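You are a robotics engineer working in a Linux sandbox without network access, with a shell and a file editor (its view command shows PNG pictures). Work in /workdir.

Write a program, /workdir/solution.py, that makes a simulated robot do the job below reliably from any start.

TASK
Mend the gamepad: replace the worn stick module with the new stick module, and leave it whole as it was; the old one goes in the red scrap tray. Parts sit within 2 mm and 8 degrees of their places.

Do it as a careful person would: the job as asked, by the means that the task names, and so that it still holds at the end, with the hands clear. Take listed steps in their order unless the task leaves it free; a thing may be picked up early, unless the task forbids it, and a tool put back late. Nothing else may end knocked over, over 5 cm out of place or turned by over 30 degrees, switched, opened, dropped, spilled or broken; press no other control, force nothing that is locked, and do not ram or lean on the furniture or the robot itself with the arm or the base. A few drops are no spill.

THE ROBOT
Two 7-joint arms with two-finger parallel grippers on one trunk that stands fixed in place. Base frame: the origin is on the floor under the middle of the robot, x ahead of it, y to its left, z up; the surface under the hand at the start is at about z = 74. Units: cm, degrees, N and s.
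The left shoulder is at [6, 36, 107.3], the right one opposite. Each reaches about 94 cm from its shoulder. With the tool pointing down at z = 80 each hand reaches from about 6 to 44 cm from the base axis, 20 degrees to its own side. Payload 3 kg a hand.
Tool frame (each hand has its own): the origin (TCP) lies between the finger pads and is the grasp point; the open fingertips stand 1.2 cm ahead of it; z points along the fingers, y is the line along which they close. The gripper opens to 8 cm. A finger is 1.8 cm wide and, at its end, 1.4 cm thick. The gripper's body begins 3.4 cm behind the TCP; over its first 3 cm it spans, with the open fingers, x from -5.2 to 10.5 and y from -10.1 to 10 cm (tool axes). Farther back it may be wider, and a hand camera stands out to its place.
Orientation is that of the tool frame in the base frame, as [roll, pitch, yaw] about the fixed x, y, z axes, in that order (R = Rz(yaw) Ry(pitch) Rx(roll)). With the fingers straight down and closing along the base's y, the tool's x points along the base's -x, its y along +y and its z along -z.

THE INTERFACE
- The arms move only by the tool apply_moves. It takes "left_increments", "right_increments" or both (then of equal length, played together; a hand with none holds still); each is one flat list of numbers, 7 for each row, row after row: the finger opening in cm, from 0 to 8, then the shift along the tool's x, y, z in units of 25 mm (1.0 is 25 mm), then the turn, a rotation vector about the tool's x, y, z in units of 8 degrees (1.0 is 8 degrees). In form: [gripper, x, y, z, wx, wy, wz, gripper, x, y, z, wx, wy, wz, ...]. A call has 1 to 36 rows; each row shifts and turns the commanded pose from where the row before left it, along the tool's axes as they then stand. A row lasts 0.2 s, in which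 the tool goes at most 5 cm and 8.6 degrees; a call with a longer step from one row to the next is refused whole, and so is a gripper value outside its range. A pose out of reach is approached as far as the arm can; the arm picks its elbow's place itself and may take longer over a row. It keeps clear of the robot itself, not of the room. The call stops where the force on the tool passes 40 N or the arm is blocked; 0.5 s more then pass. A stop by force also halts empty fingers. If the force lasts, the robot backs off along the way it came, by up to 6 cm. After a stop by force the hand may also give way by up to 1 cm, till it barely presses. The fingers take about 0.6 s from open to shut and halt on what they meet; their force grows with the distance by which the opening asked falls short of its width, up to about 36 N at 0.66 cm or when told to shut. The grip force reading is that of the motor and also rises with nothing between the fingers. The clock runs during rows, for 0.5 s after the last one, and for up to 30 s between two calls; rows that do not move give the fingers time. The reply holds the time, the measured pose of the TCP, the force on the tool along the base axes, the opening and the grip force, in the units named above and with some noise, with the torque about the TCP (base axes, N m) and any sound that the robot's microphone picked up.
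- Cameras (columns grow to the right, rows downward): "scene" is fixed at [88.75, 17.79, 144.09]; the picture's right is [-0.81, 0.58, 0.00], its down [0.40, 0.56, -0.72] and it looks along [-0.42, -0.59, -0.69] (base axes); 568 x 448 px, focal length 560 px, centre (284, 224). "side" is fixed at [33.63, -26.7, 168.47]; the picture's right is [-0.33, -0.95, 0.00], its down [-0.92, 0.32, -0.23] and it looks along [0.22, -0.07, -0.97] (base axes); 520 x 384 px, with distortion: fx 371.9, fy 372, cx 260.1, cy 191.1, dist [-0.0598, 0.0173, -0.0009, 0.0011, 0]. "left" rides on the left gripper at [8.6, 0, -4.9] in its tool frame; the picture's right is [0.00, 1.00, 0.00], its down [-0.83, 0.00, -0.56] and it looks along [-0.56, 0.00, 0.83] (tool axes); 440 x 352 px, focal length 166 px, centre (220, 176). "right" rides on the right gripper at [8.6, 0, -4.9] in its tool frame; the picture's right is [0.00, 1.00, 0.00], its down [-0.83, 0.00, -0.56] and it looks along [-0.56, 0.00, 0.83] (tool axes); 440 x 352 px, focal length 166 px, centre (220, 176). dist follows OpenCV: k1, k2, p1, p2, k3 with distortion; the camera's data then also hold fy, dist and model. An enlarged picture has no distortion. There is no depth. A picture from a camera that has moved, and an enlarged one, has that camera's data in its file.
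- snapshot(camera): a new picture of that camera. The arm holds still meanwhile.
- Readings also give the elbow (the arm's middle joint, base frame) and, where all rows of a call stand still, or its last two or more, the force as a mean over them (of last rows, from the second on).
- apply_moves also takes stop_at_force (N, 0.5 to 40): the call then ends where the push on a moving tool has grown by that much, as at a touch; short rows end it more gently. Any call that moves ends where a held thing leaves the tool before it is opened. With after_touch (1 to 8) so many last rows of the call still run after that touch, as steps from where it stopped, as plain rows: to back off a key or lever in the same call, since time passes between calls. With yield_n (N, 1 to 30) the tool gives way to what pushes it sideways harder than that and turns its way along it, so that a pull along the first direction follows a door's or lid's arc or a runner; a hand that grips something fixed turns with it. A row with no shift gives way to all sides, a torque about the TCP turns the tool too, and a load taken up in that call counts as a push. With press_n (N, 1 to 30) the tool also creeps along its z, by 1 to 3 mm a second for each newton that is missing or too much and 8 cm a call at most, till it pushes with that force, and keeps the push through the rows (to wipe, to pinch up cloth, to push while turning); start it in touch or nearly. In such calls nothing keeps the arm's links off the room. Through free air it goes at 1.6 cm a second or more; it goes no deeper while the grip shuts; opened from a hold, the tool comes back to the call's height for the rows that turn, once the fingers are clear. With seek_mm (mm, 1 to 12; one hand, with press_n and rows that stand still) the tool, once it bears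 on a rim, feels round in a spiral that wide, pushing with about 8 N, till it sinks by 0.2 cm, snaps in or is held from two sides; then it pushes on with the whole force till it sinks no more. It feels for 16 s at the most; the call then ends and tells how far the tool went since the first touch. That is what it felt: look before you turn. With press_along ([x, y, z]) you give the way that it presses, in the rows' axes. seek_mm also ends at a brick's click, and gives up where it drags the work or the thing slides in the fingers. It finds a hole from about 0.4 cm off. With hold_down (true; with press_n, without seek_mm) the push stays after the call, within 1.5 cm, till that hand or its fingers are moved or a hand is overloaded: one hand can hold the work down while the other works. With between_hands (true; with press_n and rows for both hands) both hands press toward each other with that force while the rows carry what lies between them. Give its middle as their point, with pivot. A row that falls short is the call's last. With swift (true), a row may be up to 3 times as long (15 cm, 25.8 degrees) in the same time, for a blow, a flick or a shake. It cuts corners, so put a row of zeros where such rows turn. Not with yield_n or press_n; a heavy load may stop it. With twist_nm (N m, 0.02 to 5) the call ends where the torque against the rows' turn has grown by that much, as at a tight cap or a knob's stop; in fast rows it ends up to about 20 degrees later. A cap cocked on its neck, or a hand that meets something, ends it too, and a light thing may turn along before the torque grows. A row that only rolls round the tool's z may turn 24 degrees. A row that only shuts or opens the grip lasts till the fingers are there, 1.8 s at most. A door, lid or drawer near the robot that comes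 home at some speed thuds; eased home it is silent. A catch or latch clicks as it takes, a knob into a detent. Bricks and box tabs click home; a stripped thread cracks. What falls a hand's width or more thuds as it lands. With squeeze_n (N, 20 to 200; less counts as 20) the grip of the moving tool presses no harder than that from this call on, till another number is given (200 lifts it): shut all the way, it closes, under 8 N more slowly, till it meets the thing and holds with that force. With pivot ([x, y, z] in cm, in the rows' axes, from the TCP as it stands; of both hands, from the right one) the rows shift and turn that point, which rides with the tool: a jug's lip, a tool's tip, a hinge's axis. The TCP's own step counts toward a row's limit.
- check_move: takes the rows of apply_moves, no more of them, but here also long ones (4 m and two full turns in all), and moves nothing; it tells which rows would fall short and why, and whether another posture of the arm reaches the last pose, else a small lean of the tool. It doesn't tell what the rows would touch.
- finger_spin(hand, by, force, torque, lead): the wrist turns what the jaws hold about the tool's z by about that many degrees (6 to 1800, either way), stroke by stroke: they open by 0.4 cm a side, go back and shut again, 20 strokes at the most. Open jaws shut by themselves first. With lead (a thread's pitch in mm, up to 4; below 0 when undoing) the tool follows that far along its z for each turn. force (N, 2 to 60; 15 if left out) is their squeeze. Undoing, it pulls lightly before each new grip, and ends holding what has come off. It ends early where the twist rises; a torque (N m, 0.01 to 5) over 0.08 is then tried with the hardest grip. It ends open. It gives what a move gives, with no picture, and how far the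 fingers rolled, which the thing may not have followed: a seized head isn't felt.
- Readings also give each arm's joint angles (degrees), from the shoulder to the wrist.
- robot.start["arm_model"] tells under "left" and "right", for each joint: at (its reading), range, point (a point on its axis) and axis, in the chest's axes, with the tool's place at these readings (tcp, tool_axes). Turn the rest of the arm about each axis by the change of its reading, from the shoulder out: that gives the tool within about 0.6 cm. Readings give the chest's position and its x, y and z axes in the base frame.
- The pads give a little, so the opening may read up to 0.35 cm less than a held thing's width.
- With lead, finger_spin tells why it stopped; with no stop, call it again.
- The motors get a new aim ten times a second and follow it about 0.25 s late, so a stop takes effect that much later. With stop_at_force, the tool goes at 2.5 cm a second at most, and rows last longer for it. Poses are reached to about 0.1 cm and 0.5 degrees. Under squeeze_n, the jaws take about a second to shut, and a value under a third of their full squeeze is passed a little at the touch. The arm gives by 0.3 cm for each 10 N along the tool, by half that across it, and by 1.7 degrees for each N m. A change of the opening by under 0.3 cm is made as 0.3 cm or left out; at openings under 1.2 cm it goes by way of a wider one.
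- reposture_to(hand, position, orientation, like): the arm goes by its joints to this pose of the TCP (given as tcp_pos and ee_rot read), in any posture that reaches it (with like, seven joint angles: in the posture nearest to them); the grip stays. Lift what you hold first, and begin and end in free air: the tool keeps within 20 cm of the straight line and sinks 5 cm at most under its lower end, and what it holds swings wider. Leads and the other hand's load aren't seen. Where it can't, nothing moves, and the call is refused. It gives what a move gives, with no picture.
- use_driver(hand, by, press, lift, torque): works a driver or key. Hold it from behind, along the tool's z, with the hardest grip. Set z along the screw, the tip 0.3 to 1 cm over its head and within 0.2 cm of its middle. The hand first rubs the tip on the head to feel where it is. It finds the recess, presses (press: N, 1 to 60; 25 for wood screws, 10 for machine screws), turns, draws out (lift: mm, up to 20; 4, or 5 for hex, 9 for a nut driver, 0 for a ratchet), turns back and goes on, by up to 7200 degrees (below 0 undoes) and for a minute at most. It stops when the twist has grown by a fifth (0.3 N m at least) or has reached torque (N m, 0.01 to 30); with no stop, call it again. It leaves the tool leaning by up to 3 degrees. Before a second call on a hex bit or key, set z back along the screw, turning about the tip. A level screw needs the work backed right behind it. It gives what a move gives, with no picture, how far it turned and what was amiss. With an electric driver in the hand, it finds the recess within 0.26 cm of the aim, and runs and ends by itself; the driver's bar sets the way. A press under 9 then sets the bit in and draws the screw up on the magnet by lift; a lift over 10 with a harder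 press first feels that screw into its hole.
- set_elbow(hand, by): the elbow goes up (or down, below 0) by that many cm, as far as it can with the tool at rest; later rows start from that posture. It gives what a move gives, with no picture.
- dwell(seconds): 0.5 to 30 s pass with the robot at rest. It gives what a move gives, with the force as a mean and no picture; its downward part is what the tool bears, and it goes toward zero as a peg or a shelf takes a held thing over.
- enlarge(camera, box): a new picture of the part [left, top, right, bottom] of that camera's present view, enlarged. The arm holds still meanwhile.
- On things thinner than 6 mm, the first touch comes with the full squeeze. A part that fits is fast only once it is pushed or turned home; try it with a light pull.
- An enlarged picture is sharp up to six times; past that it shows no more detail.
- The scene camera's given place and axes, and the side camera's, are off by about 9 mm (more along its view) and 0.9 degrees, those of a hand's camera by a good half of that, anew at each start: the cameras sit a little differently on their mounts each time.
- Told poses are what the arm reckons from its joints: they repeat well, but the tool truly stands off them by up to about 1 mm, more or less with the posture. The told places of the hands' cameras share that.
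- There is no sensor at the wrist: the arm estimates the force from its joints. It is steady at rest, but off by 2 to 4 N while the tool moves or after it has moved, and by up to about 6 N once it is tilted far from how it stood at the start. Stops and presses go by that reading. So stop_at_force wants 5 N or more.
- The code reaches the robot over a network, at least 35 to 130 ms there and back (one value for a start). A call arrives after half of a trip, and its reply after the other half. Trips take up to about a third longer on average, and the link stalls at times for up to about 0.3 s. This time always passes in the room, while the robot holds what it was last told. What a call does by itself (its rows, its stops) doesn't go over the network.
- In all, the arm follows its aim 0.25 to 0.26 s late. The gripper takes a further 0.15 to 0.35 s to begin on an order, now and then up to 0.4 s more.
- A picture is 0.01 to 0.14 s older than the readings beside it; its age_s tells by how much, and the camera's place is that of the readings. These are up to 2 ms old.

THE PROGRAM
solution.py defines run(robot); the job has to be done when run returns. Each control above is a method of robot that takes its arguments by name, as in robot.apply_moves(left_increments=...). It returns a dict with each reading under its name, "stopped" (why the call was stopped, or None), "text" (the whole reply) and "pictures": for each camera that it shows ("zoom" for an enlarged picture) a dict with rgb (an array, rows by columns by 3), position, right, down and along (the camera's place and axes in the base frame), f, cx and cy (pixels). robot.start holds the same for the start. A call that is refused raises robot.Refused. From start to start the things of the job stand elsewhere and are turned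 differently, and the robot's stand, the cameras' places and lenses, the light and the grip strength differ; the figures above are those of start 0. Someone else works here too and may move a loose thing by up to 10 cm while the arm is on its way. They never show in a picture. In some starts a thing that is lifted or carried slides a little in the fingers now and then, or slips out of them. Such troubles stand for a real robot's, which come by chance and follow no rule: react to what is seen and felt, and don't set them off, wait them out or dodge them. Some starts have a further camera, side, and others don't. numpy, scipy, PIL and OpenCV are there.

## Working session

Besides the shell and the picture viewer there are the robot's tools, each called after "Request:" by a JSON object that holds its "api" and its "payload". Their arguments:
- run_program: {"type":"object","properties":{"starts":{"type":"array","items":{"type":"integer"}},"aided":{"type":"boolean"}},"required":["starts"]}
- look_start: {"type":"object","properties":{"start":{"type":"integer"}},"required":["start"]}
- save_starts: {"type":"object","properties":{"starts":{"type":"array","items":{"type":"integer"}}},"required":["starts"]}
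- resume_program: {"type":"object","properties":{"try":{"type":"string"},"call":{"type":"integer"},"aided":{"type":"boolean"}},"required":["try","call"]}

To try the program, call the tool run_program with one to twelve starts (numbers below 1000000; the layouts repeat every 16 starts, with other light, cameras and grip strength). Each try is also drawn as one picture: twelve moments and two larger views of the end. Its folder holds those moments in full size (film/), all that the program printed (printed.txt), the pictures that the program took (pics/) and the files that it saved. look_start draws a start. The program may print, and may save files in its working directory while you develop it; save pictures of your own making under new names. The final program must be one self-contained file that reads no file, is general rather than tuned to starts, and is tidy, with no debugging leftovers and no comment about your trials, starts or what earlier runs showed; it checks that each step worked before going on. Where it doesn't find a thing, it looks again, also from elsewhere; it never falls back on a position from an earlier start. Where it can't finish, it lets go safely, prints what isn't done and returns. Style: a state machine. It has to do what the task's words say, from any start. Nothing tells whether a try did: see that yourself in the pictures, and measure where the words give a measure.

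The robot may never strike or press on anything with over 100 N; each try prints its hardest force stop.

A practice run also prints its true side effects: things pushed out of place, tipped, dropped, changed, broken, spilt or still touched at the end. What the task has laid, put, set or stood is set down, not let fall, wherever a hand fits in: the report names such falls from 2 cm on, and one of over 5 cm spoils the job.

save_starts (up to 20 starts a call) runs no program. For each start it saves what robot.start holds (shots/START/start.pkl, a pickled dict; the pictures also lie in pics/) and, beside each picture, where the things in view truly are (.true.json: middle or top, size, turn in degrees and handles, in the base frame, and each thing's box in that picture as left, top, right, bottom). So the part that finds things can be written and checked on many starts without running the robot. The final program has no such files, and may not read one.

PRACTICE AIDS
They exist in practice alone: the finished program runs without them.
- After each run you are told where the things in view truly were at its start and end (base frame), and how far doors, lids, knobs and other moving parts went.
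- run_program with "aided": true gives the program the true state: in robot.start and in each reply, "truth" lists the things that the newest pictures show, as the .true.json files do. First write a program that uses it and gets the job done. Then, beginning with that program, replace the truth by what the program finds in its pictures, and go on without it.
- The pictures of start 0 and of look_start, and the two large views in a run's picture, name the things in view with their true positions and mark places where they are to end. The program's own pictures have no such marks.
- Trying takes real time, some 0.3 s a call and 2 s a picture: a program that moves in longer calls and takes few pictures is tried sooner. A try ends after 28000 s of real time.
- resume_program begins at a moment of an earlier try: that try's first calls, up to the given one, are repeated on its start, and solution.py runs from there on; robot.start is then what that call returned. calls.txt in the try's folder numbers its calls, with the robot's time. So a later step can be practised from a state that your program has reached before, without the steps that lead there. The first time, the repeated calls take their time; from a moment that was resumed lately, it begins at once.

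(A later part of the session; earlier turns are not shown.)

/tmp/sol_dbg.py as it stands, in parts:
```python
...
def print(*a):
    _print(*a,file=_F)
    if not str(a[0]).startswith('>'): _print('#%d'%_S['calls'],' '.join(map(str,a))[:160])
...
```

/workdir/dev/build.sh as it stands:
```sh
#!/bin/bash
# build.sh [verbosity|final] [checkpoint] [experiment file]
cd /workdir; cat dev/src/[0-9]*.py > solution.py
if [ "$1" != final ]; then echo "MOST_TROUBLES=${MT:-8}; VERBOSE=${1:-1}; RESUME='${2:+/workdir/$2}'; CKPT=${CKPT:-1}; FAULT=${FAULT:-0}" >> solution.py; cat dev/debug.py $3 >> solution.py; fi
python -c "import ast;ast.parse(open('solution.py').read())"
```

Request:
{"api": "run_program", "payload": {"starts": [400,401,402,403,404,405,406,407,408,409,410,411]}}

```text
start 400: the program ran to its end; ended at 896 s after 670 calls; force stops 0; side effects: none; picture: runs/140_start400/film.png
truly, at the start (base frame, cm): gamepad shell middle [48.5, -26.6, 75.9], turned -104.0 degrees; stick module middle [60.9, -18.2, 76.0], turned -112.0 degrees; faceplate middle [50.5, -27.1, 76.8], turned -104.0 degrees; thumb cap middle [50.0, -25.0, 78.1], turned -104.0 degrees; thumb cap middle [49.1, -28.7, 78.1], turned -104.0 degrees; direction disc middle [52.2, -22.6, 77.7], turned -104.0 degrees; red scrap tray top [65.8, -31.8, 74.4], turned 56.0 degrees; blue plug middle [52.4, -2.4, 74.6], turned -90.0 degrees; blue plug middle [52.4, 2.4, 74.6], turned -90.0 degrees; blue lead middle [41.2, 0.0, 74.3]; orange plug middle [52.4, 8.6, 74.5], turned -90.0 degrees; pink parts holder middle [60.9, -18.2, 74.5], turned -112.0 degrees; orange lead middle [41.2, 11.0, 74.3]; orange plug middle [52.4, 13.4, 74.5], turned -90.0 degrees; green plug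 middle [52.7, 19.6, 74.6], turned -90.0 degrees; green lead middle [41.2, 22.0, 74.3]
truly, at the end (base frame, cm): gamepad shell middle [48.2, -26.7, 75.9], turned -104.0 degrees; stick module middle [49.7, -25.1, 76.8], turned -104.0 degrees; faceplate middle [50.1, -27.1, 76.8], turned -105.0 degrees; thumb cap middle [49.7, -25.1, 78.1], turned -104.0 degrees; thumb cap middle [48.8, -28.8, 78.1], turned -104.0 degrees; direction disc middle [51.9, -22.6, 77.7], turned -104.0 degrees; worn stick module middle [66.0, -31.7, 75.8], turned -152.0 degrees; red scrap tray top [65.9, -31.8, 74.4], turned 56.0 degrees; pink parts holder middle [60.9, -18.2, 74.5], turned -112.0 degrees; red scrap tray middle [65.9, -31.8, 75.0], turned -124.0 degrees; lens brush middle [42.0, 44.0, 78.4], turned -90.0 degrees; blue plug middle [52.4, -2.4, 74.6], turned -90.0 degrees; green lead middle [41.2, 22.0, 74.3]; gamepad leaflet middle [84.6, -31.9, 87.3], turned -94.0 degrees; small spray bottle middle [49.0, 44.5, 79.3], turned -90.0 degrees; blue lead middle [41.2, 0.0, 74.3]

start 401: the program ran to its end; ended at 806 s after 606 calls; force stops 0; side effects: none; picture: runs/140_start401/film.png
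truly, at the start (base frame, cm): gamepad shell middle [57.9, -29.5, 75.9], turned -93.0 degrees; stick module middle [74.2, -14.2, 76.0], turned -85.0 degrees; faceplate middle [59.9, -29.6, 76.8], turned -93.0 degrees; thumb cap middle [59.1, -27.7, 78.1], turned -93.0 degrees; thumb cap middle [58.9, -31.4, 78.1], turned -93.0 degrees; direction disc middle [60.8, -24.8, 77.7], turned -93.0 degrees; red scrap tray top [55.0, -9.5, 74.4], turned 90.0 degrees; blue lead middle [46.2, 5.0, 74.3]; red scrap tray middle [55.0, -9.5, 75.0], turned -90.0 degrees; blue plug middle [57.4, 2.6, 74.6], turned -90.0 degrees; blue plug middle [57.4, 7.4, 74.6], turned -90.0 degrees; orange lead middle [46.2, 16.0, 74.3]; orange plug middle [57.4, 13.6, 74.5], turned -90.0 degrees; orange plug middle [57.4, 18.4, 74.5], turned -90.0 degrees
truly, at the end (base frame, cm): gamepad shell middle [57.8, -29.3, 75.9], turned -93.0 degrees; stick module middle [59.0, -27.5, 76.8], turned -93.0 degrees; faceplate middle [59.8, -29.4, 76.8], turned -93.0 degrees; thumb cap middle [59.0, -27.5, 78.1], turned -93.0 degrees; thumb cap middle [58.8, -31.3, 78.1], turned -93.0 degrees; direction disc middle [60.6, -24.6, 77.7], turned -93.0 degrees; worn stick module middle [55.1, -9.4, 75.8], turned -123.0 degrees; red scrap tray top [55.0, -9.5, 74.4], turned 90.0 degrees; red scrap tray middle [55.0, -9.5, 75.0], turned -90.0 degrees; pink parts holder middle [74.2, -14.2, 74.5], turned -86.0 degrees; gamepad leaflet middle [90.8, -28.9, 87.3], turned -98.0 degrees; green lead middle [46.2, 27.0, 74.3]; lens brush middle [47.0, 49.0, 78.4], turned -90.0 degrees; orange lead middle [46.2, 16.0, 74.3]; blue plug middle [57.4, 2.6, 74.6], turned -90.0 degrees; small spray bottle middle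 [54.0, 49.5, 79.3], turned -90.0 degrees

start 402: the program ran to its end; ended at 4309 s after 3045 calls; force stops 1, the hardest at 40 N; side effects: none; picture: runs/140_start402/film.png
truly, at the start (base frame, cm): gamepad shell middle [60.4, -31.9, 75.9], turned -108.0 degrees; stick module middle [64.2, -17.3, 76.0], turned -109.0 degrees; faceplate middle [62.3, -32.5, 76.8], turned -108.0 degrees; thumb cap middle [62.1, -30.4, 78.1], turned -108.0 degrees; thumb cap middle [60.8, -34.0, 78.1], turned -108.0 degrees; direction disc middle [64.4, -28.1, 77.7], turned -108.0 degrees; red scrap tray top [52.0, -13.0, 74.4], turned 16.0 degrees; blue lead middle [41.2, 5.0, 74.3]; blue plug middle [52.4, 2.6, 74.6], turned -90.0 degrees; red scrap tray middle [52.0, -13.0, 75.0], turned -164.0 degrees; blue plug middle [52.4, 7.4, 74.6], turned -90.0 degrees; orange lead middle [41.2, 16.0, 74.3]; orange plug middle [52.4, 13.6, 74.5], turned -90.0 degrees; orange plug middle [52.4, 18.4, 74.5], turned -90.0 degrees; pink parts holder middle [64.2, -17.3, 74.5], turned -109.0 degrees; green plug middle [52.7, 24.6, 74.6], turned -90.0 degrees
truly, at the end (base frame, cm): gamepad shell middle [43.1, -24.9, 75.9], turned -19.0 degrees; stick module middle [64.2, -17.2, 76.0], turned -109.0 degrees; stick module middle [45.3, -24.5, 76.8], turned -19.0 degrees; faceplate middle [43.8, -23.0, 76.8], turned -19.0 degrees; thumb cap middle [41.7, -23.2, 78.2], turned -18.0 degrees; thumb cap middle [70.2, -35.8, 74.9], turned -154.0 degrees; direction disc middle [39.4, -20.9, 77.7], turned -19.0 degrees; red scrap tray top [52.4, -12.6, 74.4], turned 16.0 degrees; red scrap tray middle [52.4, -12.6, 75.0], turned -164.0 degrees; pink parts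 holder middle [64.2, -17.2, 74.5], turned -109.0 degrees; green lead middle [41.2, 27.0, 74.3]; blue plug middle [52.4, 2.6, 74.6], turned -90.0 degrees; blue lead middle [41.2, 5.0, 74.3]; orange lead middle [41.2, 16.0, 74.3]; small spray bottle middle [49.0, 49.5, 79.3], turned -90.0 degrees; green plug middle [52.7, 29.4, 74.6], turned -90.0 degrees
 the tool got
rescue: the right hand was stopped in row 8 (right hand): the force on the tool changed by as much as was asked; the commanded pose now lies on the row's line, as far along as the tool got
rescue: the right hand was stopped in row 8 (right hand): the force on the tool changed by as much as was asked; the commanded pose now lies on the row's line, as far along as the tool got
rescue: the right hand was stopped in row 8 (right hand): the force on the tool changed by as much as was asked; the commanded pose now lies on the row's line, as far along as the tool got
rescue: the right hand was stopped in row 8 (right hand): the force on the tool changed by as much as was asked; the commanded pose now lies on the row's line, as far along as the tool got
rescue: the right hand was stopped in row 8 (right hand): the force on the tool changed by as much as was asked; the commanded pose now lies on the row's line, as far along as the tool got
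rescue: the right hand was stopped in row 7 (right hand): the force on the tool changed by as much as was asked; the commanded pose now lies on the row's line, as far along as the tool got
rescue: the right hand was stopped in row 7 (right hand): the force on the tool changed by as much as was asked; the commanded pose now lies on the row's line, as far along as the tool got
rescue: the right hand was stopped in row 7 (right hand): the force on the tool changed by as much as was asked; the commanded pose now lies on the row's line, as far along as the tool got
rescue: the right hand was stopped in row 7 (right hand): the force on the tool changed by as much as was asked; the commanded pose now lies on the row's line, as far along as the tool got
rescue: the right hand was stopped in row 7 (right hand): the force on the tool changed by as much as was asked; the commanded pose now lies on the row's line, as far along as the tool got
rescue: the right hand was stopped in row 7 (right hand): the force on the tool changed by as much as was asked; the commanded pose now lies on the row's line, as far along as the tool got
rescue: the right hand was stopped in row 7 (right hand): the force on the tool changed by as much as was asked; the commanded pose now lies on the row's line, as far along as the tool got
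not done: the worn module is not in the tray
not done: the new module is not on the pad
not done: the right cap is not on the pad
not done: the left cap is not on the pad
not done: the gamepad is not back in its place

start 403: the program ran to its end; ended at 921 s after 681 calls; force stops 0; side effects: none; picture: runs/140_start403/film.png
truly, at the start (base frame, cm): gamepad shell middle [67.4, -40.4, 75.9], turned -100.0 degrees; stick module middle [71.1, -18.0, 76.0], turned -96.0 degrees; faceplate middle [69.4, -40.7, 76.8], turned -100.0 degrees; thumb cap middle [68.8, -38.7, 78.1], turned -100.0 degrees; thumb cap middle [68.2, -42.4, 78.1], turned -100.0 degrees; direction disc middle [70.8, -36.1, 77.7], turned -100.0 degrees; red scrap tray top [59.5, -19.1, 74.4], turned -149.0 degrees; blue lead middle [51.2, 0.0, 74.3]; blue plug middle [62.4, -2.4, 74.6], turned -90.0 degrees; blue plug middle [62.4, 2.4, 74.6], turned -90.0 degrees; orange plug middle [62.4, 8.6, 74.5], turned -90.0 degrees; orange lead middle [51.2, 11.0, 74.3]; orange plug middle [62.4, 13.4, 74.5], turned -90.0 degrees; red scrap tray middle [59.5, -19.1, 75.0], turned 31.0 degrees; green plug middle [62.7, 19.6, 74.6], turned -90.0 degrees; green lead middle [51.2, 22.0, 74.3]
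truly, at the end (base frame, cm): gamepad shell middle [67.6, -40.6, 75.9], turned -102.0 degrees; stick module middle [69.0, -39.0, 76.8], turned -102.0 degrees; faceplate middle [69.5, -41.1, 76.8], turned -102.0 degrees; thumb cap middle [69.0, -39.0, 78.1], turned -103.0 degrees; thumb cap middle [68.2, -42.7, 78.1], turned -102.0 degrees; direction disc middle [71.1, -36.5, 77.7], turned -103.0 degrees; worn stick module middle [59.4, -18.8, 75.8], turned -102.0 degrees; red scrap tray top [59.5, -19.1, 74.4], turned -149.0 degrees; gamepad leaflet middle [87.5, -35.8, 87.3], turned -91.0 degrees; pink parts holder middle [71.1, -18.0, 74.5], turned -96.0 degrees; red scrap tray middle [59.5, -19.1, 75.0], turned 31.0 degrees; lens brush middle [52.0, 44.0, 78.4], turned -90.0 degrees; green lead middle [51.2, 22.0, 74.3]; small spray bottle middle [59.0, 44.5, 79.3], turned -90.0 degrees; orange lead middle [51.2, 11.0, 74.3]; blue plug middle [62.4, -2.4, 74.6], turned -90.0 degrees

start 404: the program ran to its end; ended at 937 s after 719 calls; force stops 0; side effects: none; picture: runs/140_start404/film.png
truly, at the start (base frame, cm): gamepad shell middle [49.1, -36.5, 75.9], turned -90.0 degrees; stick module middle [55.1, -14.4, 76.0], turned -103.0 degrees; faceplate middle [51.1, -36.5, 76.8], turned -90.0 degrees; thumb cap middle [50.2, -34.6, 78.1], turned -90.0 degrees; thumb cap middle [50.2, -38.4, 78.1], turned -90.0 degrees; direction disc middle [51.7, -31.7, 77.7], turned -90.0 degrees; red scrap tray top [45.0, -9.5, 74.4], turned 90.0 degrees; pink parts holder middle [55.1, -14.4, 74.5], turned -103.0 degrees; blue plug middle [47.4, 2.6, 74.6], turned -90.0 degrees; red scrap tray middle [45.0, -9.5, 75.0], turned -90.0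 degrees; blue plug middle [47.4, 7.4, 74.6], turned -90.0 degrees; orange plug middle [47.4, 13.6, 74.5], turned -90.0 degrees; wiring chart middle [79.4, 21.5, 92.8], turned -90.0 degrees; blue lead middle [36.2, 5.0, 74.3]; orange plug middle [47.4, 18.4, 74.5], turned -90.0 degrees; gamepad leaflet middle [82.1, -28.2, 87.3], turned -97.0 degrees
truly, at the end (base frame, cm): gamepad shell middle [49.3, -35.2, 75.9], turned -93.0 degrees; stick module middle [50.5, -33.4, 76.8], turned -92.0 degrees; faceplate middle [51.3, -35.3, 76.8], turned -93.0 degrees; thumb cap middle [50.5, -33.4, 78.1], turned -93.0 degrees; thumb cap middle [50.3, -37.2, 78.1], turned -93.0 degrees; direction disc middle [52.1, -30.6, 77.7], turned -94.0 degrees; worn stick module middle [45.1, -9.4, 75.8], turned -123.0 degrees; red scrap tray top [45.0, -9.5, 74.4], turned 90.0 degrees; pink parts holder middle [55.1, -14.4, 74.5], turned -103.0 degrees; green lead middle [36.2, 27.0, 74.3]; gamepad leaflet middle [82.1, -28.2, 87.3], turned -97.0 degrees; lens brush middle [37.0, 49.0, 78.4], turned -90.0 degrees; orange lead middle [36.2, 16.0, 74.3]; red scrap tray middle [45.0, -9.5, 75.0], turned -90.0 degrees; green plug middle [47.7, 29.4, 74.6], turned -90.0 degrees; green plug middle [47.7, 24.6, 74.6], turned -90.0 degrees
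take_off: the right cap did not come off

start 405: the program ran to its end; ended at 964 s after 735 calls; force stops 0; side effects: none; picture: runs/140_start405/film.png
truly, at the start (base frame, cm): gamepad shell middle [68.8, -41.3, 75.9], turned -117.0 degrees; stick module middle [77.6, -25.7, 76.0], turned -71.0 degrees; faceplate middle [70.6, -42.3, 76.8], turned -117.0 degrees; thumb cap middle [70.6, -40.1, 78.1], turned -117.0 degrees; thumb cap middle [68.9, -43.5, 78.1], turned -117.0 degrees; direction disc middle [73.3, -38.2, 77.7], turned -117.0 degrees; red scrap tray top [56.0, -24.2, 74.4], turned 54.0 degrees; blue lead middle [51.2, 0.0, 74.3]; blue plug middle [62.4, -2.4, 74.6], turned -90.0 degrees; blue plug middle [62.4, 2.4, 74.6], turned -90.0 degrees; orange lead middle [51.2, 11.0, 74.3]; red scrap tray middle [56.0, -24.2, 75.0], turned -126.0 degrees; orange plug middle [62.4, 8.6, 74.5], turned -90.0 degrees; orange plug middle [62.4, 13.4, 74.5], turned -90.0 degrees; green lead middle [51.2, 22.0, 74.3]; green plug middle [62.7, 19.6, 74.6], turned -90.0 degrees
truly, at the end (base frame, cm): gamepad shell middle [68.8, -41.7, 75.9], turned -119.0 degrees; stick module middle [70.6, -40.5, 76.8], turned -118.0 degrees; faceplate middle [70.5, -42.6, 76.8], turned -119.0 degrees; thumb cap middle [70.6, -40.5, 78.1], turned -121.0 degrees; thumb cap middle [68.8, -43.9, 78.1], turned -109.0 degrees; direction disc middle [73.4, -38.7, 77.7], turned -132.0 degrees; worn stick module middle [55.7, -24.2, 75.8], turned -92.0 degrees; red scrap tray top [56.0, -24.2, 74.4], turned 54.0 degrees; pink parts holder middle [77.6, -25.7, 74.5], turned -71.0 degrees; gamepad leaflet middle [95.2, -33.9, 87.3], turned -98.0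 degrees; red scrap tray middle [56.0, -24.2, 75.0], turned -126.0 degrees; lens brush middle [52.0, 44.0, 78.4], turned -90.0 degrees; green lead middle [51.2, 22.0, 74.3]; small spray bottle middle [59.0, 44.5, 79.3], turned -90.0 degrees; orange lead middle [51.2, 11.0, 74.3]
take_up: the left cap has been moved
fit: the right cap has shifted in the fingers

start 406: the program ran to its end; ended at 832 s after 608 calls; force stops 0; side effects: none; picture: runs/140_start406/film.png
truly, at the start (base frame, cm): gamepad shell middle [50.8, -35.6, 75.9], turned -84.0 degrees; stick module middle [47.8, -9.2, 76.0], turned -75.0 degrees; faceplate middle [52.8, -35.4, 76.8], turned -84.0 degrees; thumb cap middle [51.7, -33.6, 78.1], turned -84.0 degrees; thumb cap middle [52.1, -37.3, 78.1], turned -84.0 degrees; direction disc middle [52.9, -30.5, 77.7], turned -84.0 degrees; red scrap tray top [53.4, -19.7, 74.4], turned -55.0 degrees; pink parts holder middle [47.8, -9.2, 74.5], turned -75.0 degrees; red scrap tray middle [53.4, -19.7, 75.0], turned 125.0 degrees; blue plug middle [47.4, 2.6, 74.6], turned -90.0 degrees; blue plug middle [47.4, 7.4, 74.6], turned -90.0 degrees; blue lead middle [36.2, 5.0, 74.3]; orange plug middle [47.4, 13.6, 74.5], turned -90.0 degrees; gamepad leaflet middle [80.4, -24.6, 87.3], turned -83.0 degrees; orange plug middle [47.4, 18.4, 74.5], turned -90.0 degrees; orange lead middle [36.2, 16.0, 74.3]
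truly, at the end (base frame, cm): gamepad shell middle [50.8, -35.6, 75.9], turned -83.0 degrees; stick module middle [51.6, -33.6, 76.8], turned -84.0 degrees; faceplate middle [52.8, -35.4, 76.8], turned -83.0 degrees; thumb cap middle [51.6, -33.6, 78.1], turned -83.0 degrees; thumb cap middle [52.1, -37.4, 78.1], turned -83.0 degrees; direction disc middle [52.8, -30.5, 77.7], turned -84.0 degrees; worn stick module middle [53.5, -19.6, 75.8], turned -84.0 degrees; red scrap tray top [53.4, -19.7, 74.4], turned -55.0 degrees; red scrap tray middle [53.4, -19.7, 75.0], turned 125.0 degrees; green lead middle [36.2, 27.0, 74.3]; gamepad leaflet middle [80.4, -24.6, 87.3], turned -83.0 degrees; lens brush middle [37.0, 49.0, 78.4], turned -90.0 degrees; orange lead middle [36.2, 16.0, 74.3]; pink parts holder middle [47.8, -9.2, 74.5], turned -75.0 degrees; green plug middle [47.7, 29.4, 74.6], turned -90.0 degrees; small spray bottle middle [44.0, 49.5, 79.3], turned -90.0 degrees

start 407: the program ran to its end; ended at 959 s after 722 calls; force stops 0; side effects: none; picture: runs/140_start407/film.png
truly, at the start (base frame, cm): gamepad shell middle [60.2, -38.6, 75.9], turned -46.0 degrees; stick module middle [66.5, -18.1, 76.0], turned -96.0 degrees; faceplate middle [61.7, -37.2, 76.8], turned -46.0 degrees; thumb cap middle [59.7, -36.4, 78.1], turned -46.0 degrees; thumb cap middle [62.3, -39.2, 78.1], turned -46.0 degrees; direction disc middle [58.8, -33.3, 77.7], turned -46.0 degrees; red scrap tray top [57.4, -15.4, 74.4], turned 92.0 degrees; blue lead middle [46.2, -5.0, 74.3]; blue plug middle [57.4, -2.6, 74.6], turned -90.0 degrees; orange lead middle [46.2, 6.0, 74.3]; blue plug middle [57.5, -7.4, 74.6], turned -90.0 degrees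; orange plug middle [57.4, 3.6, 74.5], turned -90.0 degrees; orange plug middle [57.4, 8.4, 74.5], turned -90.0 degrees; red scrap tray middle [57.4, -15.4, 75.0], turned -88.0 degrees; green plug middle [57.7, 14.6, 74.6], turned -90.0 degrees; green lead middle [46.2, 17.0, 74.3]
truly, at the end (base frame, cm): gamepad shell middle [60.2, -38.7, 75.9], turned -47.0 degrees; stick module middle [59.8, -36.6, 76.8], turned -47.0 degrees; faceplate middle [61.7, -37.4, 76.8], turned -47.0 degrees; thumb cap middle [59.8, -36.6, 78.1], turned -48.0 degrees; thumb cap middle [62.3, -39.4, 78.1], turned -47.0 degrees; direction disc middle [58.9, -33.4, 77.7], turned -38.0 degrees; worn stick module middle [57.2, -15.4, 75.8], turned -152.0 degrees; red scrap tray top [57.4, -15.4, 74.4], turned 92.0 degrees; gamepad leaflet middle [87.6, -38.3, 87.3], turned -97.0 degrees; pink parts holder middle [66.5, -18.1, 74.5], turned -96.0 degrees; red scrap tray middle [57.4, -15.4, 75.0], turned -88.0 degrees; lens brush middle [47.0, 39.0, 78.4], turned -90.0 degrees; small spray bottle middle [54.0, 39.5, 79.3], turned -90.0 degrees; green lead middle [46.2, 17.0, 74.3]; blue plug middle [57.5, -7.4, 74.6], turned -90.0 degrees; blue plug middle [57.4, -2.6, 74.6], turned -90.0 degrees
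take_up: the new module has been moved

start 408: the program ran to its end; ended at 838 s after 618 calls; force stops 0; side effects: none; picture: runs/140_start408/film.png
truly, at the start (base frame, cm): gamepad shell middle [60.9, -33.0, 75.9], turned -85.0 degrees; stick module middle [66.6, -17.9, 76.0], turned -88.0 degrees; faceplate middle [62.9, -32.8, 76.8], turned -85.0 degrees; thumb cap middle [61.8, -31.0, 78.1], turned -85.0 degrees; thumb cap middle [62.1, -34.8, 78.1], turned -85.0 degrees; direction disc middle [63.1, -28.0, 77.7], turned -85.0 degrees; red scrap tray top [60.0, -9.5, 74.4], turned 90.0 degrees; blue plug middle [62.4, 2.6, 74.6], turned -90.0 degrees; red scrap tray middle [60.0, -9.5, 75.0], turned -90.0 degrees; blue plug middle [62.4, 7.4, 74.6], turned -90.0 degrees; pink parts holder middle [66.6, -17.9, 74.5], turned -88.0 degrees; blue lead middle [51.2, 5.0, 74.3]; orange plug middle [62.4, 13.6, 74.5], turned -90.0 degrees; orange plug middle [62.4, 18.4, 74.5], turned -90.0 degrees; orange lead middle [51.2, 16.0, 74.3]; green plug middle [62.7, 24.6, 74.6], turned -90.0 degrees
truly, at the end (base frame, cm): gamepad shell middle [60.8, -32.9, 75.9], turned -86.0 degrees; stick module middle [61.7, -30.9, 76.8], turned -86.0 degrees; faceplate middle [62.7, -32.7, 76.8], turned -87.0 degrees; thumb cap middle [61.7, -30.9, 78.1], turned -87.0 degrees; thumb cap middle [62.0, -34.7, 78.1], turned -86.0 degrees; direction disc middle [63.0, -27.9, 77.7], turned -86.0 degrees; worn stick module middle [60.1, -9.4, 75.8], turned -116.0 degrees; red scrap tray top [60.0, -9.5, 74.4], turned 90.0 degrees; gamepad leaflet middle [87.2, -30.0, 87.3], turned -87.0 degrees; pink parts holder middle [66.6, -17.9, 74.5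], turned -88.0 degrees; red scrap tray middle [60.0, -9.5, 75.0], turned -90.0 degrees; green lead middle [51.2, 27.0, 74.3]; lens brush middle [52.0, 49.0, 78.4], turned -90.0 degrees; orange lead middle [51.2, 16.0, 74.3]; blue plug middle [62.4, 2.6, 74.6], turned -90.0 degrees
take_off: the right cap did not come off

start 409: the program ran to its end; ended at 1067 s after 821 calls; force stops 0; side effects: none; picture: runs/140_start409/film.png
truly, at the start (base frame, cm): gamepad shell middle [53.7, -44.4, 75.9], turned -80.0 degrees; stick module middle [63.0, -28.7, 76.0], turned -98.0 degrees; faceplate middle [55.6, -44.0, 76.8], turned -80.0 degrees; thumb cap middle [54.4, -42.3, 78.1], turned -80.0 degrees; thumb cap middle [55.1, -46.0, 78.1], turned -80.0 degrees; direction disc middle [55.4, -39.2, 77.7], turned -80.0 degrees; red scrap tray top [48.2, -21.3, 74.4], turned -87.0 degrees; wiring chart middle [79.4, 11.5, 92.8], turned -90.0 degrees; blue plug middle [47.4, -2.6, 74.6], turned -90.0 degrees; orange plug middle [47.4, 3.6, 74.5], turned -90.0 degrees; blue plug middle [47.5, -7.4, 74.6], turned -90.0 degrees; orange plug middle [47.4, 8.4, 74.5], turned -90.0 degrees; green plug middle [47.7, 14.6, 74.6], turned -90.0 degrees; green plug middle [47.7, 19.4, 74.6], turned -90.0 degrees; red scrap tray middle [48.2, -21.3, 75.0], turned 93.0 degrees; blue lead middle [36.2, -5.0, 74.3]
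truly, at the end (base frame, cm): gamepad shell middle [53.6, -44.3, 75.9], turned -80.0 degrees; stick module middle [54.4, -42.3, 76.8], turned -80.0 degrees; faceplate middle [55.6, -44.0, 76.8], turned -81.0 degrees; thumb cap middle [54.4, -42.3, 78.1], turned -80.0 degrees; thumb cap middle [55.0, -46.0, 78.1], turned -81.0 degrees; direction disc middle [55.4, -39.2, 77.7], turned -80.0 degrees; worn stick module middle [48.1, -21.2, 75.8], turned -122.0 degrees; red scrap tray top [48.3, -21.3, 74.4], turned -88.0 degrees; gamepad leaflet middle [79.5, -37.0, 87.3], turned -91.0 degrees; pink parts holder middle [63.0, -28.7, 74.5], turned -98.0 degrees; lens brush middle [37.0, 39.0, 78.4], turned -90.0 degrees; small spray bottle middle [44.0, 39.5, 79.3], turned -90.0 degrees; red scrap tray middle [48.3, -21.3, 75.0], turned 92.0 degrees; green lead middle [36.2, 17.0, 74.3]; green plug middle [47.7, 19.4, 74.6], turned -90.0 degrees; green plug middle [47.7, 14.6, 74.6], turned -90.0 degrees
fit: the faceplate has shifted in the fingers
park: the faceplate has slipped

start 410: the program ran to its end; ended at 971 s after 728 calls; force stops 0; side effects: none; picture: runs/140_start410/film.png
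truly, at the start (base frame, cm): gamepad shell middle [69.0, -42.3, 75.9], turned -21.0 degrees; stick module middle [78.5, -17.3, 76.0], turned -90.0 degrees; faceplate middle [69.7, -40.5, 76.8], turned -21.0 degrees; thumb cap middle [67.6, -40.6, 78.1], turned -21.0 degrees; thumb cap middle [71.2, -42.0, 78.1], turned -21.0 degrees; direction disc middle [65.4, -38.2, 77.7], turned -21.0 degrees; red scrap tray top [65.0, -14.5, 74.4], turned 90.0 degrees; blue lead middle [56.2, 0.0, 74.3]; orange lead middle [56.2, 11.0, 74.3]; blue plug middle [67.4, -2.4, 74.6], turned -90.0 degrees; blue plug middle [67.4, 2.4, 74.6], turned -90.0 degrees; red scrap tray middle [65.0, -14.5, 75.0], turned -90.0 degrees; orange plug middle [67.4, 8.6, 74.5], turned -90.0 degrees; orange plug middle [67.4, 13.4, 74.5], turned -90.0 degrees; green lead middle [56.2, 22.0, 74.3]; green plug middle [67.7, 19.6, 74.6], turned -90.0 degrees
truly, at the end (base frame, cm): gamepad shell middle [68.8, -41.9, 75.9], turned -20.0 degrees; stick module middle [67.4, -40.2, 76.8], turned -20.0 degrees; faceplate middle [69.5, -40.0, 76.8], turned -20.0 degrees; thumb cap middle [67.4, -40.2, 78.1], turned -20.0 degrees; thumb cap middle [71.0, -41.5, 78.1], turned -20.0 degrees; direction disc middle [65.2, -37.8, 77.7], turned 0.0 degrees; worn stick module middle [65.1, -14.3, 75.8], turned -123.0 degrees; red scrap tray top [65.0, -14.5, 74.4], turned 90.0 degrees; pink parts holder middle [78.5, -17.3, 74.5], turned -90.0 degrees; red scrap tray middle [65.0, -14.5, 75.0], turned -90.0 degrees; gamepad leaflet middle [101.8, -33.1, 87.3], turned -85.0 degrees; lens brush middle [57.0, 44.0, 78.4], turned -90.0 degrees; green lead middle [56.2, 22.0, 74.3]
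calibrate: the views of the pad do not agree
park: the direction disc has slipped

start 411: the program ran to its end; ended at 928 s after 708 calls; force stops 0; side effects: none; picture: runs/140_start411/film.png
truly, at the start (base frame, cm): gamepad shell middle [62.6, -32.9, 75.9], turned -39.0 degrees; stick module middle [65.4, -15.4, 76.0], turned -74.0 degrees; faceplate middle [63.9, -31.4, 76.8], turned -39.0 degrees; thumb cap middle [61.9, -30.8, 78.1], turned -39.0 degrees; thumb cap middle [64.8, -33.3, 78.1], turned -39.0 degrees; direction disc middle [60.6, -27.8, 77.7], turned -39.0 degrees; red scrap tray top [53.2, -14.4, 74.4], turned 83.0 degrees; blue plug middle [57.4, 2.6, 74.6], turned -90.0 degrees; blue plug middle [57.4, 7.4, 74.6], turned -90.0 degrees; orange plug middle [57.4, 13.6, 74.5], turned -90.0 degrees; blue lead middle [46.2, 5.0, 74.3]; orange plug middle [57.4, 18.4, 74.5], turned -90.0 degrees; red scrap tray middle [53.2, -14.4, 75.0], turned -97.0 degrees; pink parts holder middle [65.4, -15.4, 74.5], turned -74.0 degrees; orange lead middle [46.2, 16.0, 74.3]; green plug middle [57.7, 24.6, 74.6], turned -90.0 degrees
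truly, at the end (base frame, cm): gamepad shell middle [62.9, -33.5, 75.9], turned -41.0 degrees; stick module middle [62.2, -31.4, 76.8], turned -40.0 degrees; faceplate middle [64.2, -32.0, 76.8], turned -41.0 degrees; thumb cap middle [62.2, -31.4, 78.1], turned -41.0 degrees; thumb cap middle [65.1, -33.9, 78.1], turned -41.0 degrees; direction disc middle [61.0, -28.4, 77.7], turned -41.0 degrees; worn stick module middle [53.2, -14.4, 75.8], turned -93.0 degrees; red scrap tray top [53.2, -14.4, 74.4], turned 83.0 degrees; pink parts holder middle [65.4, -15.4, 74.5], turned -74.0 degrees; gamepad leaflet middle [90.0, -23.4, 87.3], turned -96.0 degrees; red scrap tray middle [53.2, -14.4, 75.0], turned -97.0 degrees; green lead middle [46.2, 27.0, 74.3]; lens brush middle [47.0, 49.0, 78.4], turned -90.0 degrees; orange lead middle [46.2, 16.0, 74.3]; small spray bottle middle [54.0, 49.5, 79.3], turned -90.0 degrees; green plug middle [57.7, 29.4, 74.6], turned -90.0 degrees
fit: the faceplate has shifted in the fingers
```

```bash
cd /workdir; cut -c1-170 runs/140_start402/printed.txt | uniq -c | head -40; ls runs/140_start402/pics | wc -l; sed -n '1,400p' runs/140_start402/calls.txt | awk '{print $4}' | uniq -c | head -0; ls runs/140_start402/pics | grep -v json | head -80 | tr '\n' ' '
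```

```text
      2 take_off: the left cap did not come off
      1 rescue: something lies under the left cap
      5 park: something lies under the left cap
      1 park: the left cap is not where it was
      1 rescue: the right hand was stopped in row 8 (right hand): the force on the tool changed by as much as was asked; the commanded pose now lies on the row's line, as far alo
      2 rescue: the right hand was stopped in row 7 (right hand): the force on the tool changed by as much as was asked; the commanded pose now lies on the row's line, as far alo
      7 rescue: the right hand was stopped in row 8 (right hand): the force on the tool changed by as much as was asked; the commanded pose now lies on the row's line, as far alo
      7 rescue: the right hand was stopped in row 7 (right hand): the force on the tool changed by as much as was asked; the commanded pose now lies on the row's line, as far alo
      1 not done: the worn module is not in the tray
      1 not done: the new module is not on the pad
      1 not done: the right cap is not on the pad
      1 not done: the left cap is not on the pad
      1 not done: the gamepad is not back in its place
654
000_left.png 000_right.png 000_scene.png 000_side.png 010_right.png 019_right.png 026_right.png 048_zoom.png 054_zoom.png 064_zoom.png 071_zoom.png 076_zoom.png 083_zoom.png 096_right.png 1030_zoom.png 1036_zoom.png 1041_zoom.png 1053_zoom.png 1059_zoom.png 1064_zoom.png 106_zoom.png 1085_zoom.png 1091_zoom.png 1096_zoom.png 1107_zoom.png 1113_zoom.png 1119_zoom.png 1140_zoom.png 1146_zoom.png 1151_zoom.png 1161_zoom.png 1168_zoom.png 1174_zoom.png 1202_zoom.png 1208_zoom.png 1213_zoom.png 1224_zoom.png 122_zoom.png 1230_zoom.png 1236_zoom.png 1260_zoom.png 1266_zoom.png 1271_zoom.png 1283_zoom.png 1289_zoom.png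 1294_zoom.png 1327_zoom.png 1333_zoom.png 1339_zoom.png 133_zoom.png 1349_zoom.png 1355_zoom.png 1360_zoom.png 1388_zoom.png 1394_zoom.png 1399_zoom.png 1410_zoom.png 1416_zoom.png 1421_zoom.png 1443_zoom.png 1449_zoom.png 1454_zoom.png 145_right.png 1464_zoom.png 1470_zoom.png 1475_zoom.png 1505_zoom.png 1511_zoom.png 1516_zoom.png 1526_zoom.png 1532_zoom.png 1537_zoom.png 154_zoom.png 1565_zoom.png 1571_zoom.png 1576_zoom.png 1586_zoom.png 1592_zoom.png 1597_zoom.png 1631_zoom.png 
```

View /workdir/runs/140_start402/film.png

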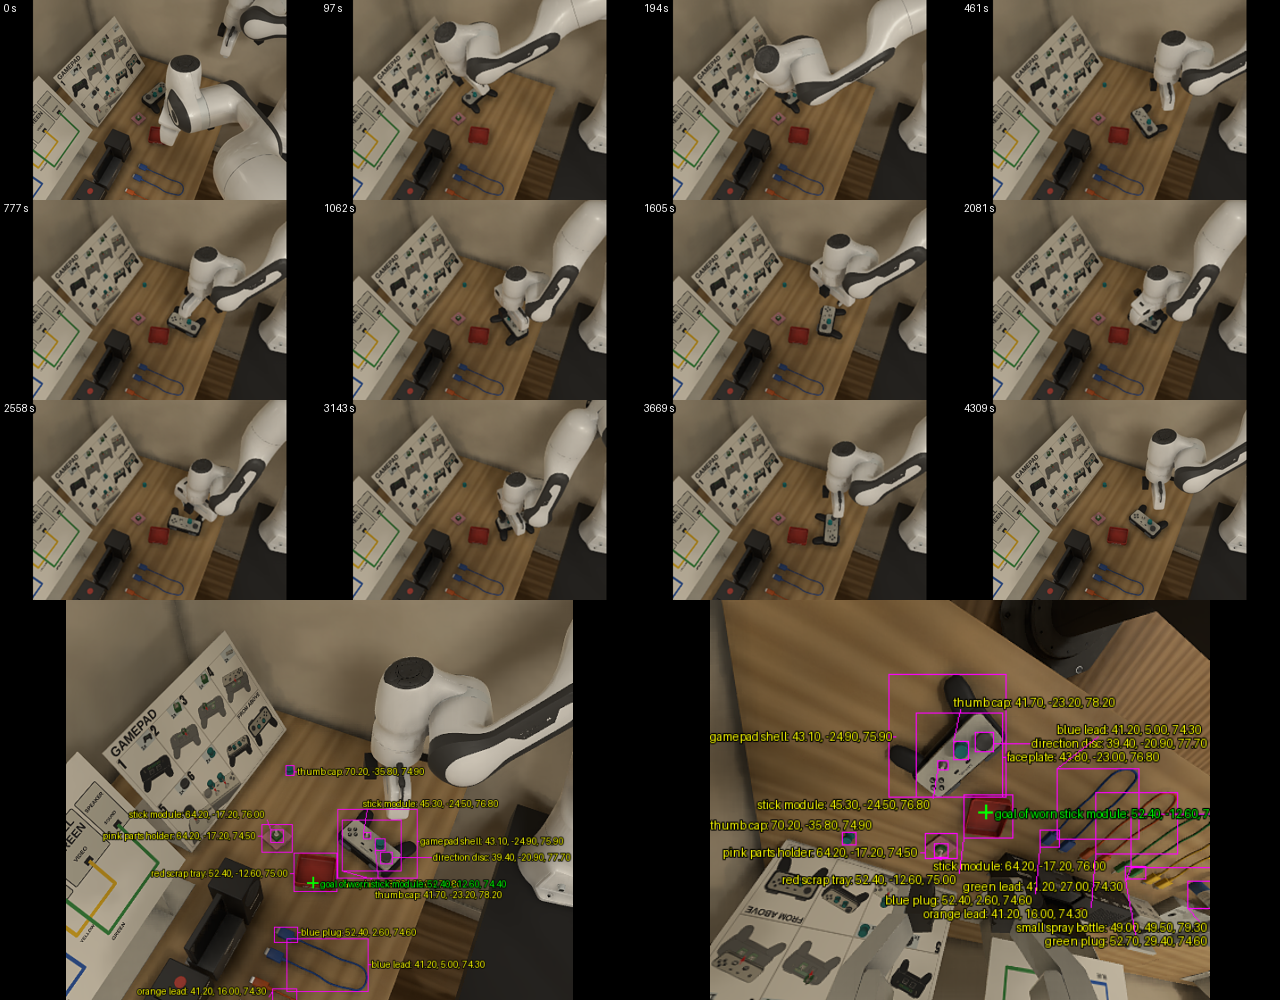

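```bash
cd /workdir; MT=3 dev/build.sh 2
```

```text
(no output)
```

Request:
{"api": "run_program", "payload": {"starts": [402], "aided": true}}

```text
start 402: the program ran to its end; ended at 799 s after 605 calls; force stops 0; side effects: none; picture: runs/141_start402/film.png
truly, at the start (base frame, cm): gamepad shell middle [60.4, -31.9, 75.9], turned -108.0 degrees; stick module middle [64.2, -17.3, 76.0], turned -109.0 degrees; faceplate middle [62.3, -32.5, 76.8], turned -108.0 degrees; thumb cap middle [62.1, -30.4, 78.1], turned -108.0 degrees; thumb cap middle [60.8, -34.0, 78.1], turned -108.0 degrees; direction disc middle [64.4, -28.1, 77.7], turned -108.0 degrees; red scrap tray top [52.0, -13.0, 74.4], turned 16.0 degrees; blue lead middle [41.2, 5.0, 74.3]; blue plug middle [52.4, 2.6, 74.6], turned -90.0 degrees; red scrap tray middle [52.0, -13.0, 75.0], turned -164.0 degrees; blue plug middle [52.4, 7.4, 74.6], turned -90.0 degrees; orange lead middle [41.2, 16.0, 74.3]; orange plug middle [52.4, 13.6, 74.5], turned -90.0 degrees; orange plug middle [52.4, 18.4, 74.5], turned -90.0 degrees; pink parts holder middle [64.2, -17.3, 74.5], turned -109.0 degrees; green plug middle [52.7, 24.6, 74.6], turned -90.0 degrees
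truly, at the end (base frame, cm): gamepad shell middle [60.2, -31.8, 75.9], turned -110.0 degrees; stick module middle [61.9, -30.3, 76.8], turned -110.0 degrees; faceplate middle [62.1, -32.4, 76.8], turned -110.0 degrees; thumb cap middle [61.9, -30.3, 78.1], turned -110.0 degrees; thumb cap middle [60.6, -33.9, 78.1], turned -110.0 degrees; direction disc middle [64.3, -28.1, 77.7], turned -110.0 degrees; worn stick module middle [52.0, -12.8, 75.8], turned -109.0 degrees; red scrap tray top [52.0, -13.0, 74.4], turned 16.0 degrees; pink parts holder middle [64.2, -17.3, 74.5], turned -109.0 degrees; gamepad leaflet middle [86.9, -27.4, 87.3], turned -94.0 degrees; red scrap tray middle [52.0, -13.0, 75.0], turned -164.0 degrees; green lead middle [41.2, 27.0, 74.3]; orange lead middle [41.2, 16.0, 74.3]; small spray bottle middle [49.0, 49.5, 79.3], turned -90.0 degrees; green plug middle [52.7, 29.4, 74.6], turned -90.0 degrees; green plug middle [52.7, 24.6, 74.6], turned -90.0 degrees
end; elbow gap 18; cpu 34
```

```bash
cd /workdir; ls runs/140_start402/pics | grep png | sort -n | head -60 | tr '\n' ' '; echo; sed -n 140,290p runs/140_start402/calls.txt | awk '{printf "%s:%s:%s ", $1,$2,substr($4,1,3)}'; echo; cat dev/sheet.py; grep -n "take_off\|park\|pop" runs/141_start402/log.txt | head -12 | cut -c1-250
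```

```text
000_left.png 000_right.png 000_scene.png 000_side.png 010_right.png 019_right.png 026_right.png 048_zoom.png 054_zoom.png 064_zoom.png 071_zoom.png 076_zoom.png 083_zoom.png 096_right.png 106_zoom.png 122_zoom.png 133_zoom.png 145_right.png 154_zoom.png 179_right.png 186_zoom.png 200_zoom.png 210_right.png 225_zoom.png 265_zoom.png 269_zoom.png 273_zoom.png 282_zoom.png 288_zoom.png 295_zoom.png 315_zoom.png 321_zoom.png 327_zoom.png 335_zoom.png 344_zoom.png 350_zoom.png 356_zoom.png 360_right.png 361_zoom.png 362_zoom.png 363_zoom.png 366_right.png 367_zoom.png 368_zoom.png 369_zoom.png 382_zoom.png 389_zoom.png 394_zoom.png 404_zoom.png 411_zoom.png 416_zoom.png 438_zoom.png 445_zoom.png 450_zoom.png 461_zoom.png 467_zoom.png 474_zoom.png 500_zoom.png 506_zoom.png 511_zoom.png 
140:178.9:rep 141:181.0:dwe 142:183.3:app 143:184.7:app 144:187.5:app 145:188.7:app 146:189.6:app 147:190.7:app 148:191.8:app 149:192.7:app 150:193.8:dwe 151:193.8:sna 152:196.7:app 153:197.9:app 154:198.9:app 155:200.0:app 156:201.2:app 157:202.3:dwe 158:202.3:enl 159:203.2:app 160:205.4:app 161:207.8:app 162:208.9:app 163:209.7:app 164:211.2:app 165:212.0:app 166:214.8:app 167:217.1:app 168:218.5:app 169:219.5:dwe 170:219.6:enl 171:221.7:app 172:222.9:app 173:223.8:app 174:224.8:app 175:226.0:app 176:226.9:app 177:228.1:rep 178:229.2:dwe 179:229.2:sna 180:233.2:app 181:234.1:app 182:235.2:app 183:236.6:rep 184:237.5:app 185:238.9:rep 186:239.8:app 187:241.2:rep 188:242.2:app 189:243.4:rep 190:244.6:app 191:245.5:rep 192:246.6:dwe 193:246.6:enl 194:247.5:app 195:248.5:app 196:249.4:app 197:250.4:app 198:251.4:app 199:252.3:app 200:254.5:app 201:256.9:app 202:261.6:app 203:263.7:app 204:266.2:app 205:269.6:app 206:271.6:app 207:274.1:app 208:274.9:app 209:277.2:app 210:278.4:app 211:280.1:app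 212:281.1:app 213:282.0:app 214:283.4:app 215:287.4:app 216:289.5:dwe 217:292.3:app 218:293.8:app 219:296.4:app 220:297.5:app 221:298.9:app 222:300.3:app 223:301.4:rep 224:302.8:app 225:303.9:rep 226:305.2:app 227:306.7:app 228:307.8:dwe 229:307.8:enl 230:309.6:app 231:311.4:app 232:312.5:dwe 233:312.5:enl 234:314.3:app 235:316.2:app 236:317.2:dwe 237:317.3:enl 238:319.5:app 239:321.3:app 240:323.1:app 241:324.8:app 242:326.0:app 243:327.1:rep 244:328.1:dwe 245:328.2:enl 246:329.9:app 247:330.9:rep 248:332.6:app 249:333.6:rep 250:334.7:dwe 251:334.7:enl 252:336.6:app 253:337.5:rep 254:339.3:app 255:340.3:rep 256:341.4:dwe 257:341.4:enl 258:347.6:app 259:349.3:app 260:350.9:app 261:352.0:rep 262:352.8:app 263:353.6:app 264:354.5:app 265:356.5:app 266:358.8:app 267:361.8:app 268:363.4:app 269:364.7:app 270:365.7:rep 271:368.3:app 272:370.4:dwe 273:372.3:app 274:373.4:dwe 275:373.6:enl 276:375.1:app 277:377.4:app 278:379.5:dwe 279:381.3:app 280:382.3:dwe 281:382.4:enl 282:384.1:app 283:386.7:app 284:388.8:dwe 285:390.5:app 286:391.6:dwe 287:391.6:enl 288:393.6:app 289:394.4:rep 290:397.6:app 
"""sheet.py RUN first last [cols] : contact sheet of a try's pictures"""
import sys,glob,numpy as np
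from PIL import Image, ImageDraw
run,a,b=sys.argv[1],int(sys.argv[2]),int(sys.argv[3]); cols=int(sys.argv[4]) if len(sys.argv)>4 else 5
num=lambda p:int(p.split('/')[-1].split('_')[0])
z=[p for p in sorted(glob.glob(f'runs/{run}/pics/*.png'),key=num) if a<=num(p)<=b]
W=1320//cols; H=W*4//5
o=Image.new('RGB',(cols*W,-(-len(z)//cols)*H))
for k,p in enumerate(z):
    i=np.asarray(Image.open(p).convert('RGB').resize((W,H),Image.LANCZOS)).astype(float)
    i=Image.fromarray((255*(i/255)**0.7).astype('u1')); ImageDraw.Draw(i).text((3,3),p.split('/')[-1][:-4],fill=(255,0,0))
    o.paste(i,((k%cols)*W,(k//cols)*H))
o.save('dev/sheet.png'); print(len(z))
71:> take_off right cap #80 t101 elb 18
87:   #97 r [60.84, -34.02, 79.37] [-179.9, 0.3, -108.7] F [0.2, 0.1, 0.7] w 1.75 E [ 28 -33 131] [ 12  28  -9 126  10  25 -77] {} heard: pop
91:> park right cap #100 t127 elb 18
111:> take_off left cap #122 t156 elb 18
125:   #137 r [62.0, -30.44, 79.02] [-179.8, 0.1, -108.6] F [1.1, -0.3, 2.0] w 1.75 E [ 29 -31 130] [ 17  31 -10 123  12  27 -74] {} heard: pop
130:> park left cap #141 t180 elb 18
149:> take_off direction disc #162 t208 elb 18
172:   #186 r [64.28, -28.24, 79.58] [-179.8, 21.0, -66.0] F [0.8, -0.3, -0.3] w 2.29 E [ 31 -33 128] [   8   36   -5  110   32   46 -135] {} heard: pop
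182:> park direction disc #195 t258 elb 18
206:> take_off faceplate #221 t292 elb 18
228:   #244 r [61.9, -33.3, 78.67] [179.5, 19.9, -108.6] F [1.5, -1.9, 0.0] w 5.36 E [ 29 -34 130] [   6   31   -4  124   49   28 -114] {} heard: pop
237:> park faceplate #252 t343 elb 18
```

```bash
cd /workdir; python dev/sheet.py 140_start402 122 335 5; sed -n 108,141p runs/140_start402/calls.txt | awk '{printf "%s:%s:%s ", $1,$2,substr($4,1,3)}'
```

```text
19
108:140.4:app 109:141.8:app 110:142.8:dwe 111:142.9:enl 112:145.9:app 113:147.1:app 114:148.3:app 115:149.2:app 116:150.5:app 117:151.6:app 118:152.6:app 119:153.8:app 120:154.8:dwe 121:154.9:sna 122:158.6:app 123:159.6:app 124:160.7:app 125:161.7:app 126:162.8:app 127:163.9:app 128:165.0:dwe 129:165.0:enl 130:166.1:app 131:167.1:app 132:168.0:app 133:169.0:app 134:170.0:app 135:170.9:app 136:172.9:app 137:175.2:app 138:176.8:app 139:178.0:app 140:178.9:rep 141:181.0:dwe 
```

View /workdir/dev/sheet.png

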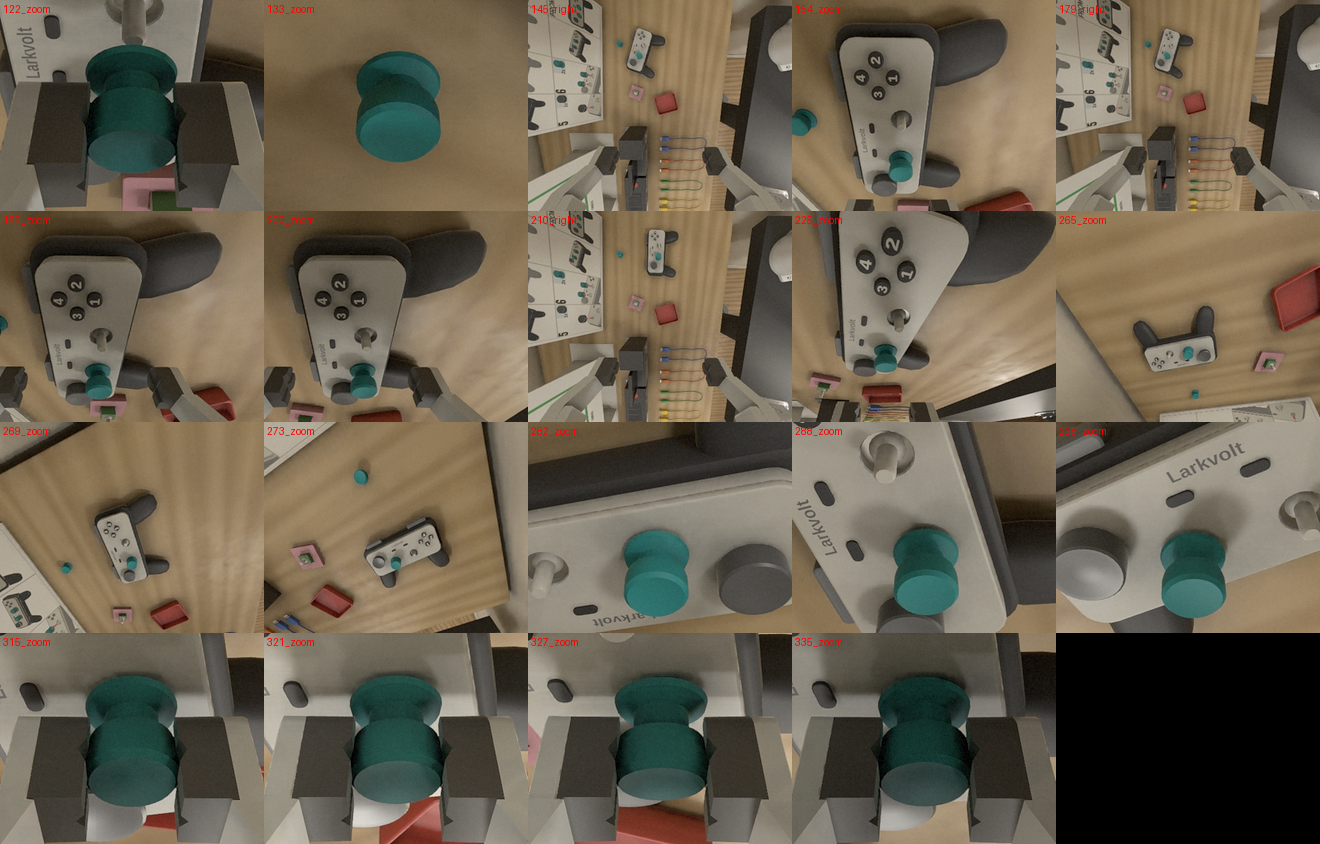

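```bash
cd /workdir; cat > solution.py <<'EOF'
def run(robot):
    s=robot.start
    print(s["right_tcp_pos"], s["right_force"], s["right_width"], s["left_tcp_pos"], s["left_force"], [l[:200] for l in s["text"].split("\n") if not l.startswith(("left","right","chest"))])
EOF
```

```text
(no output)
```

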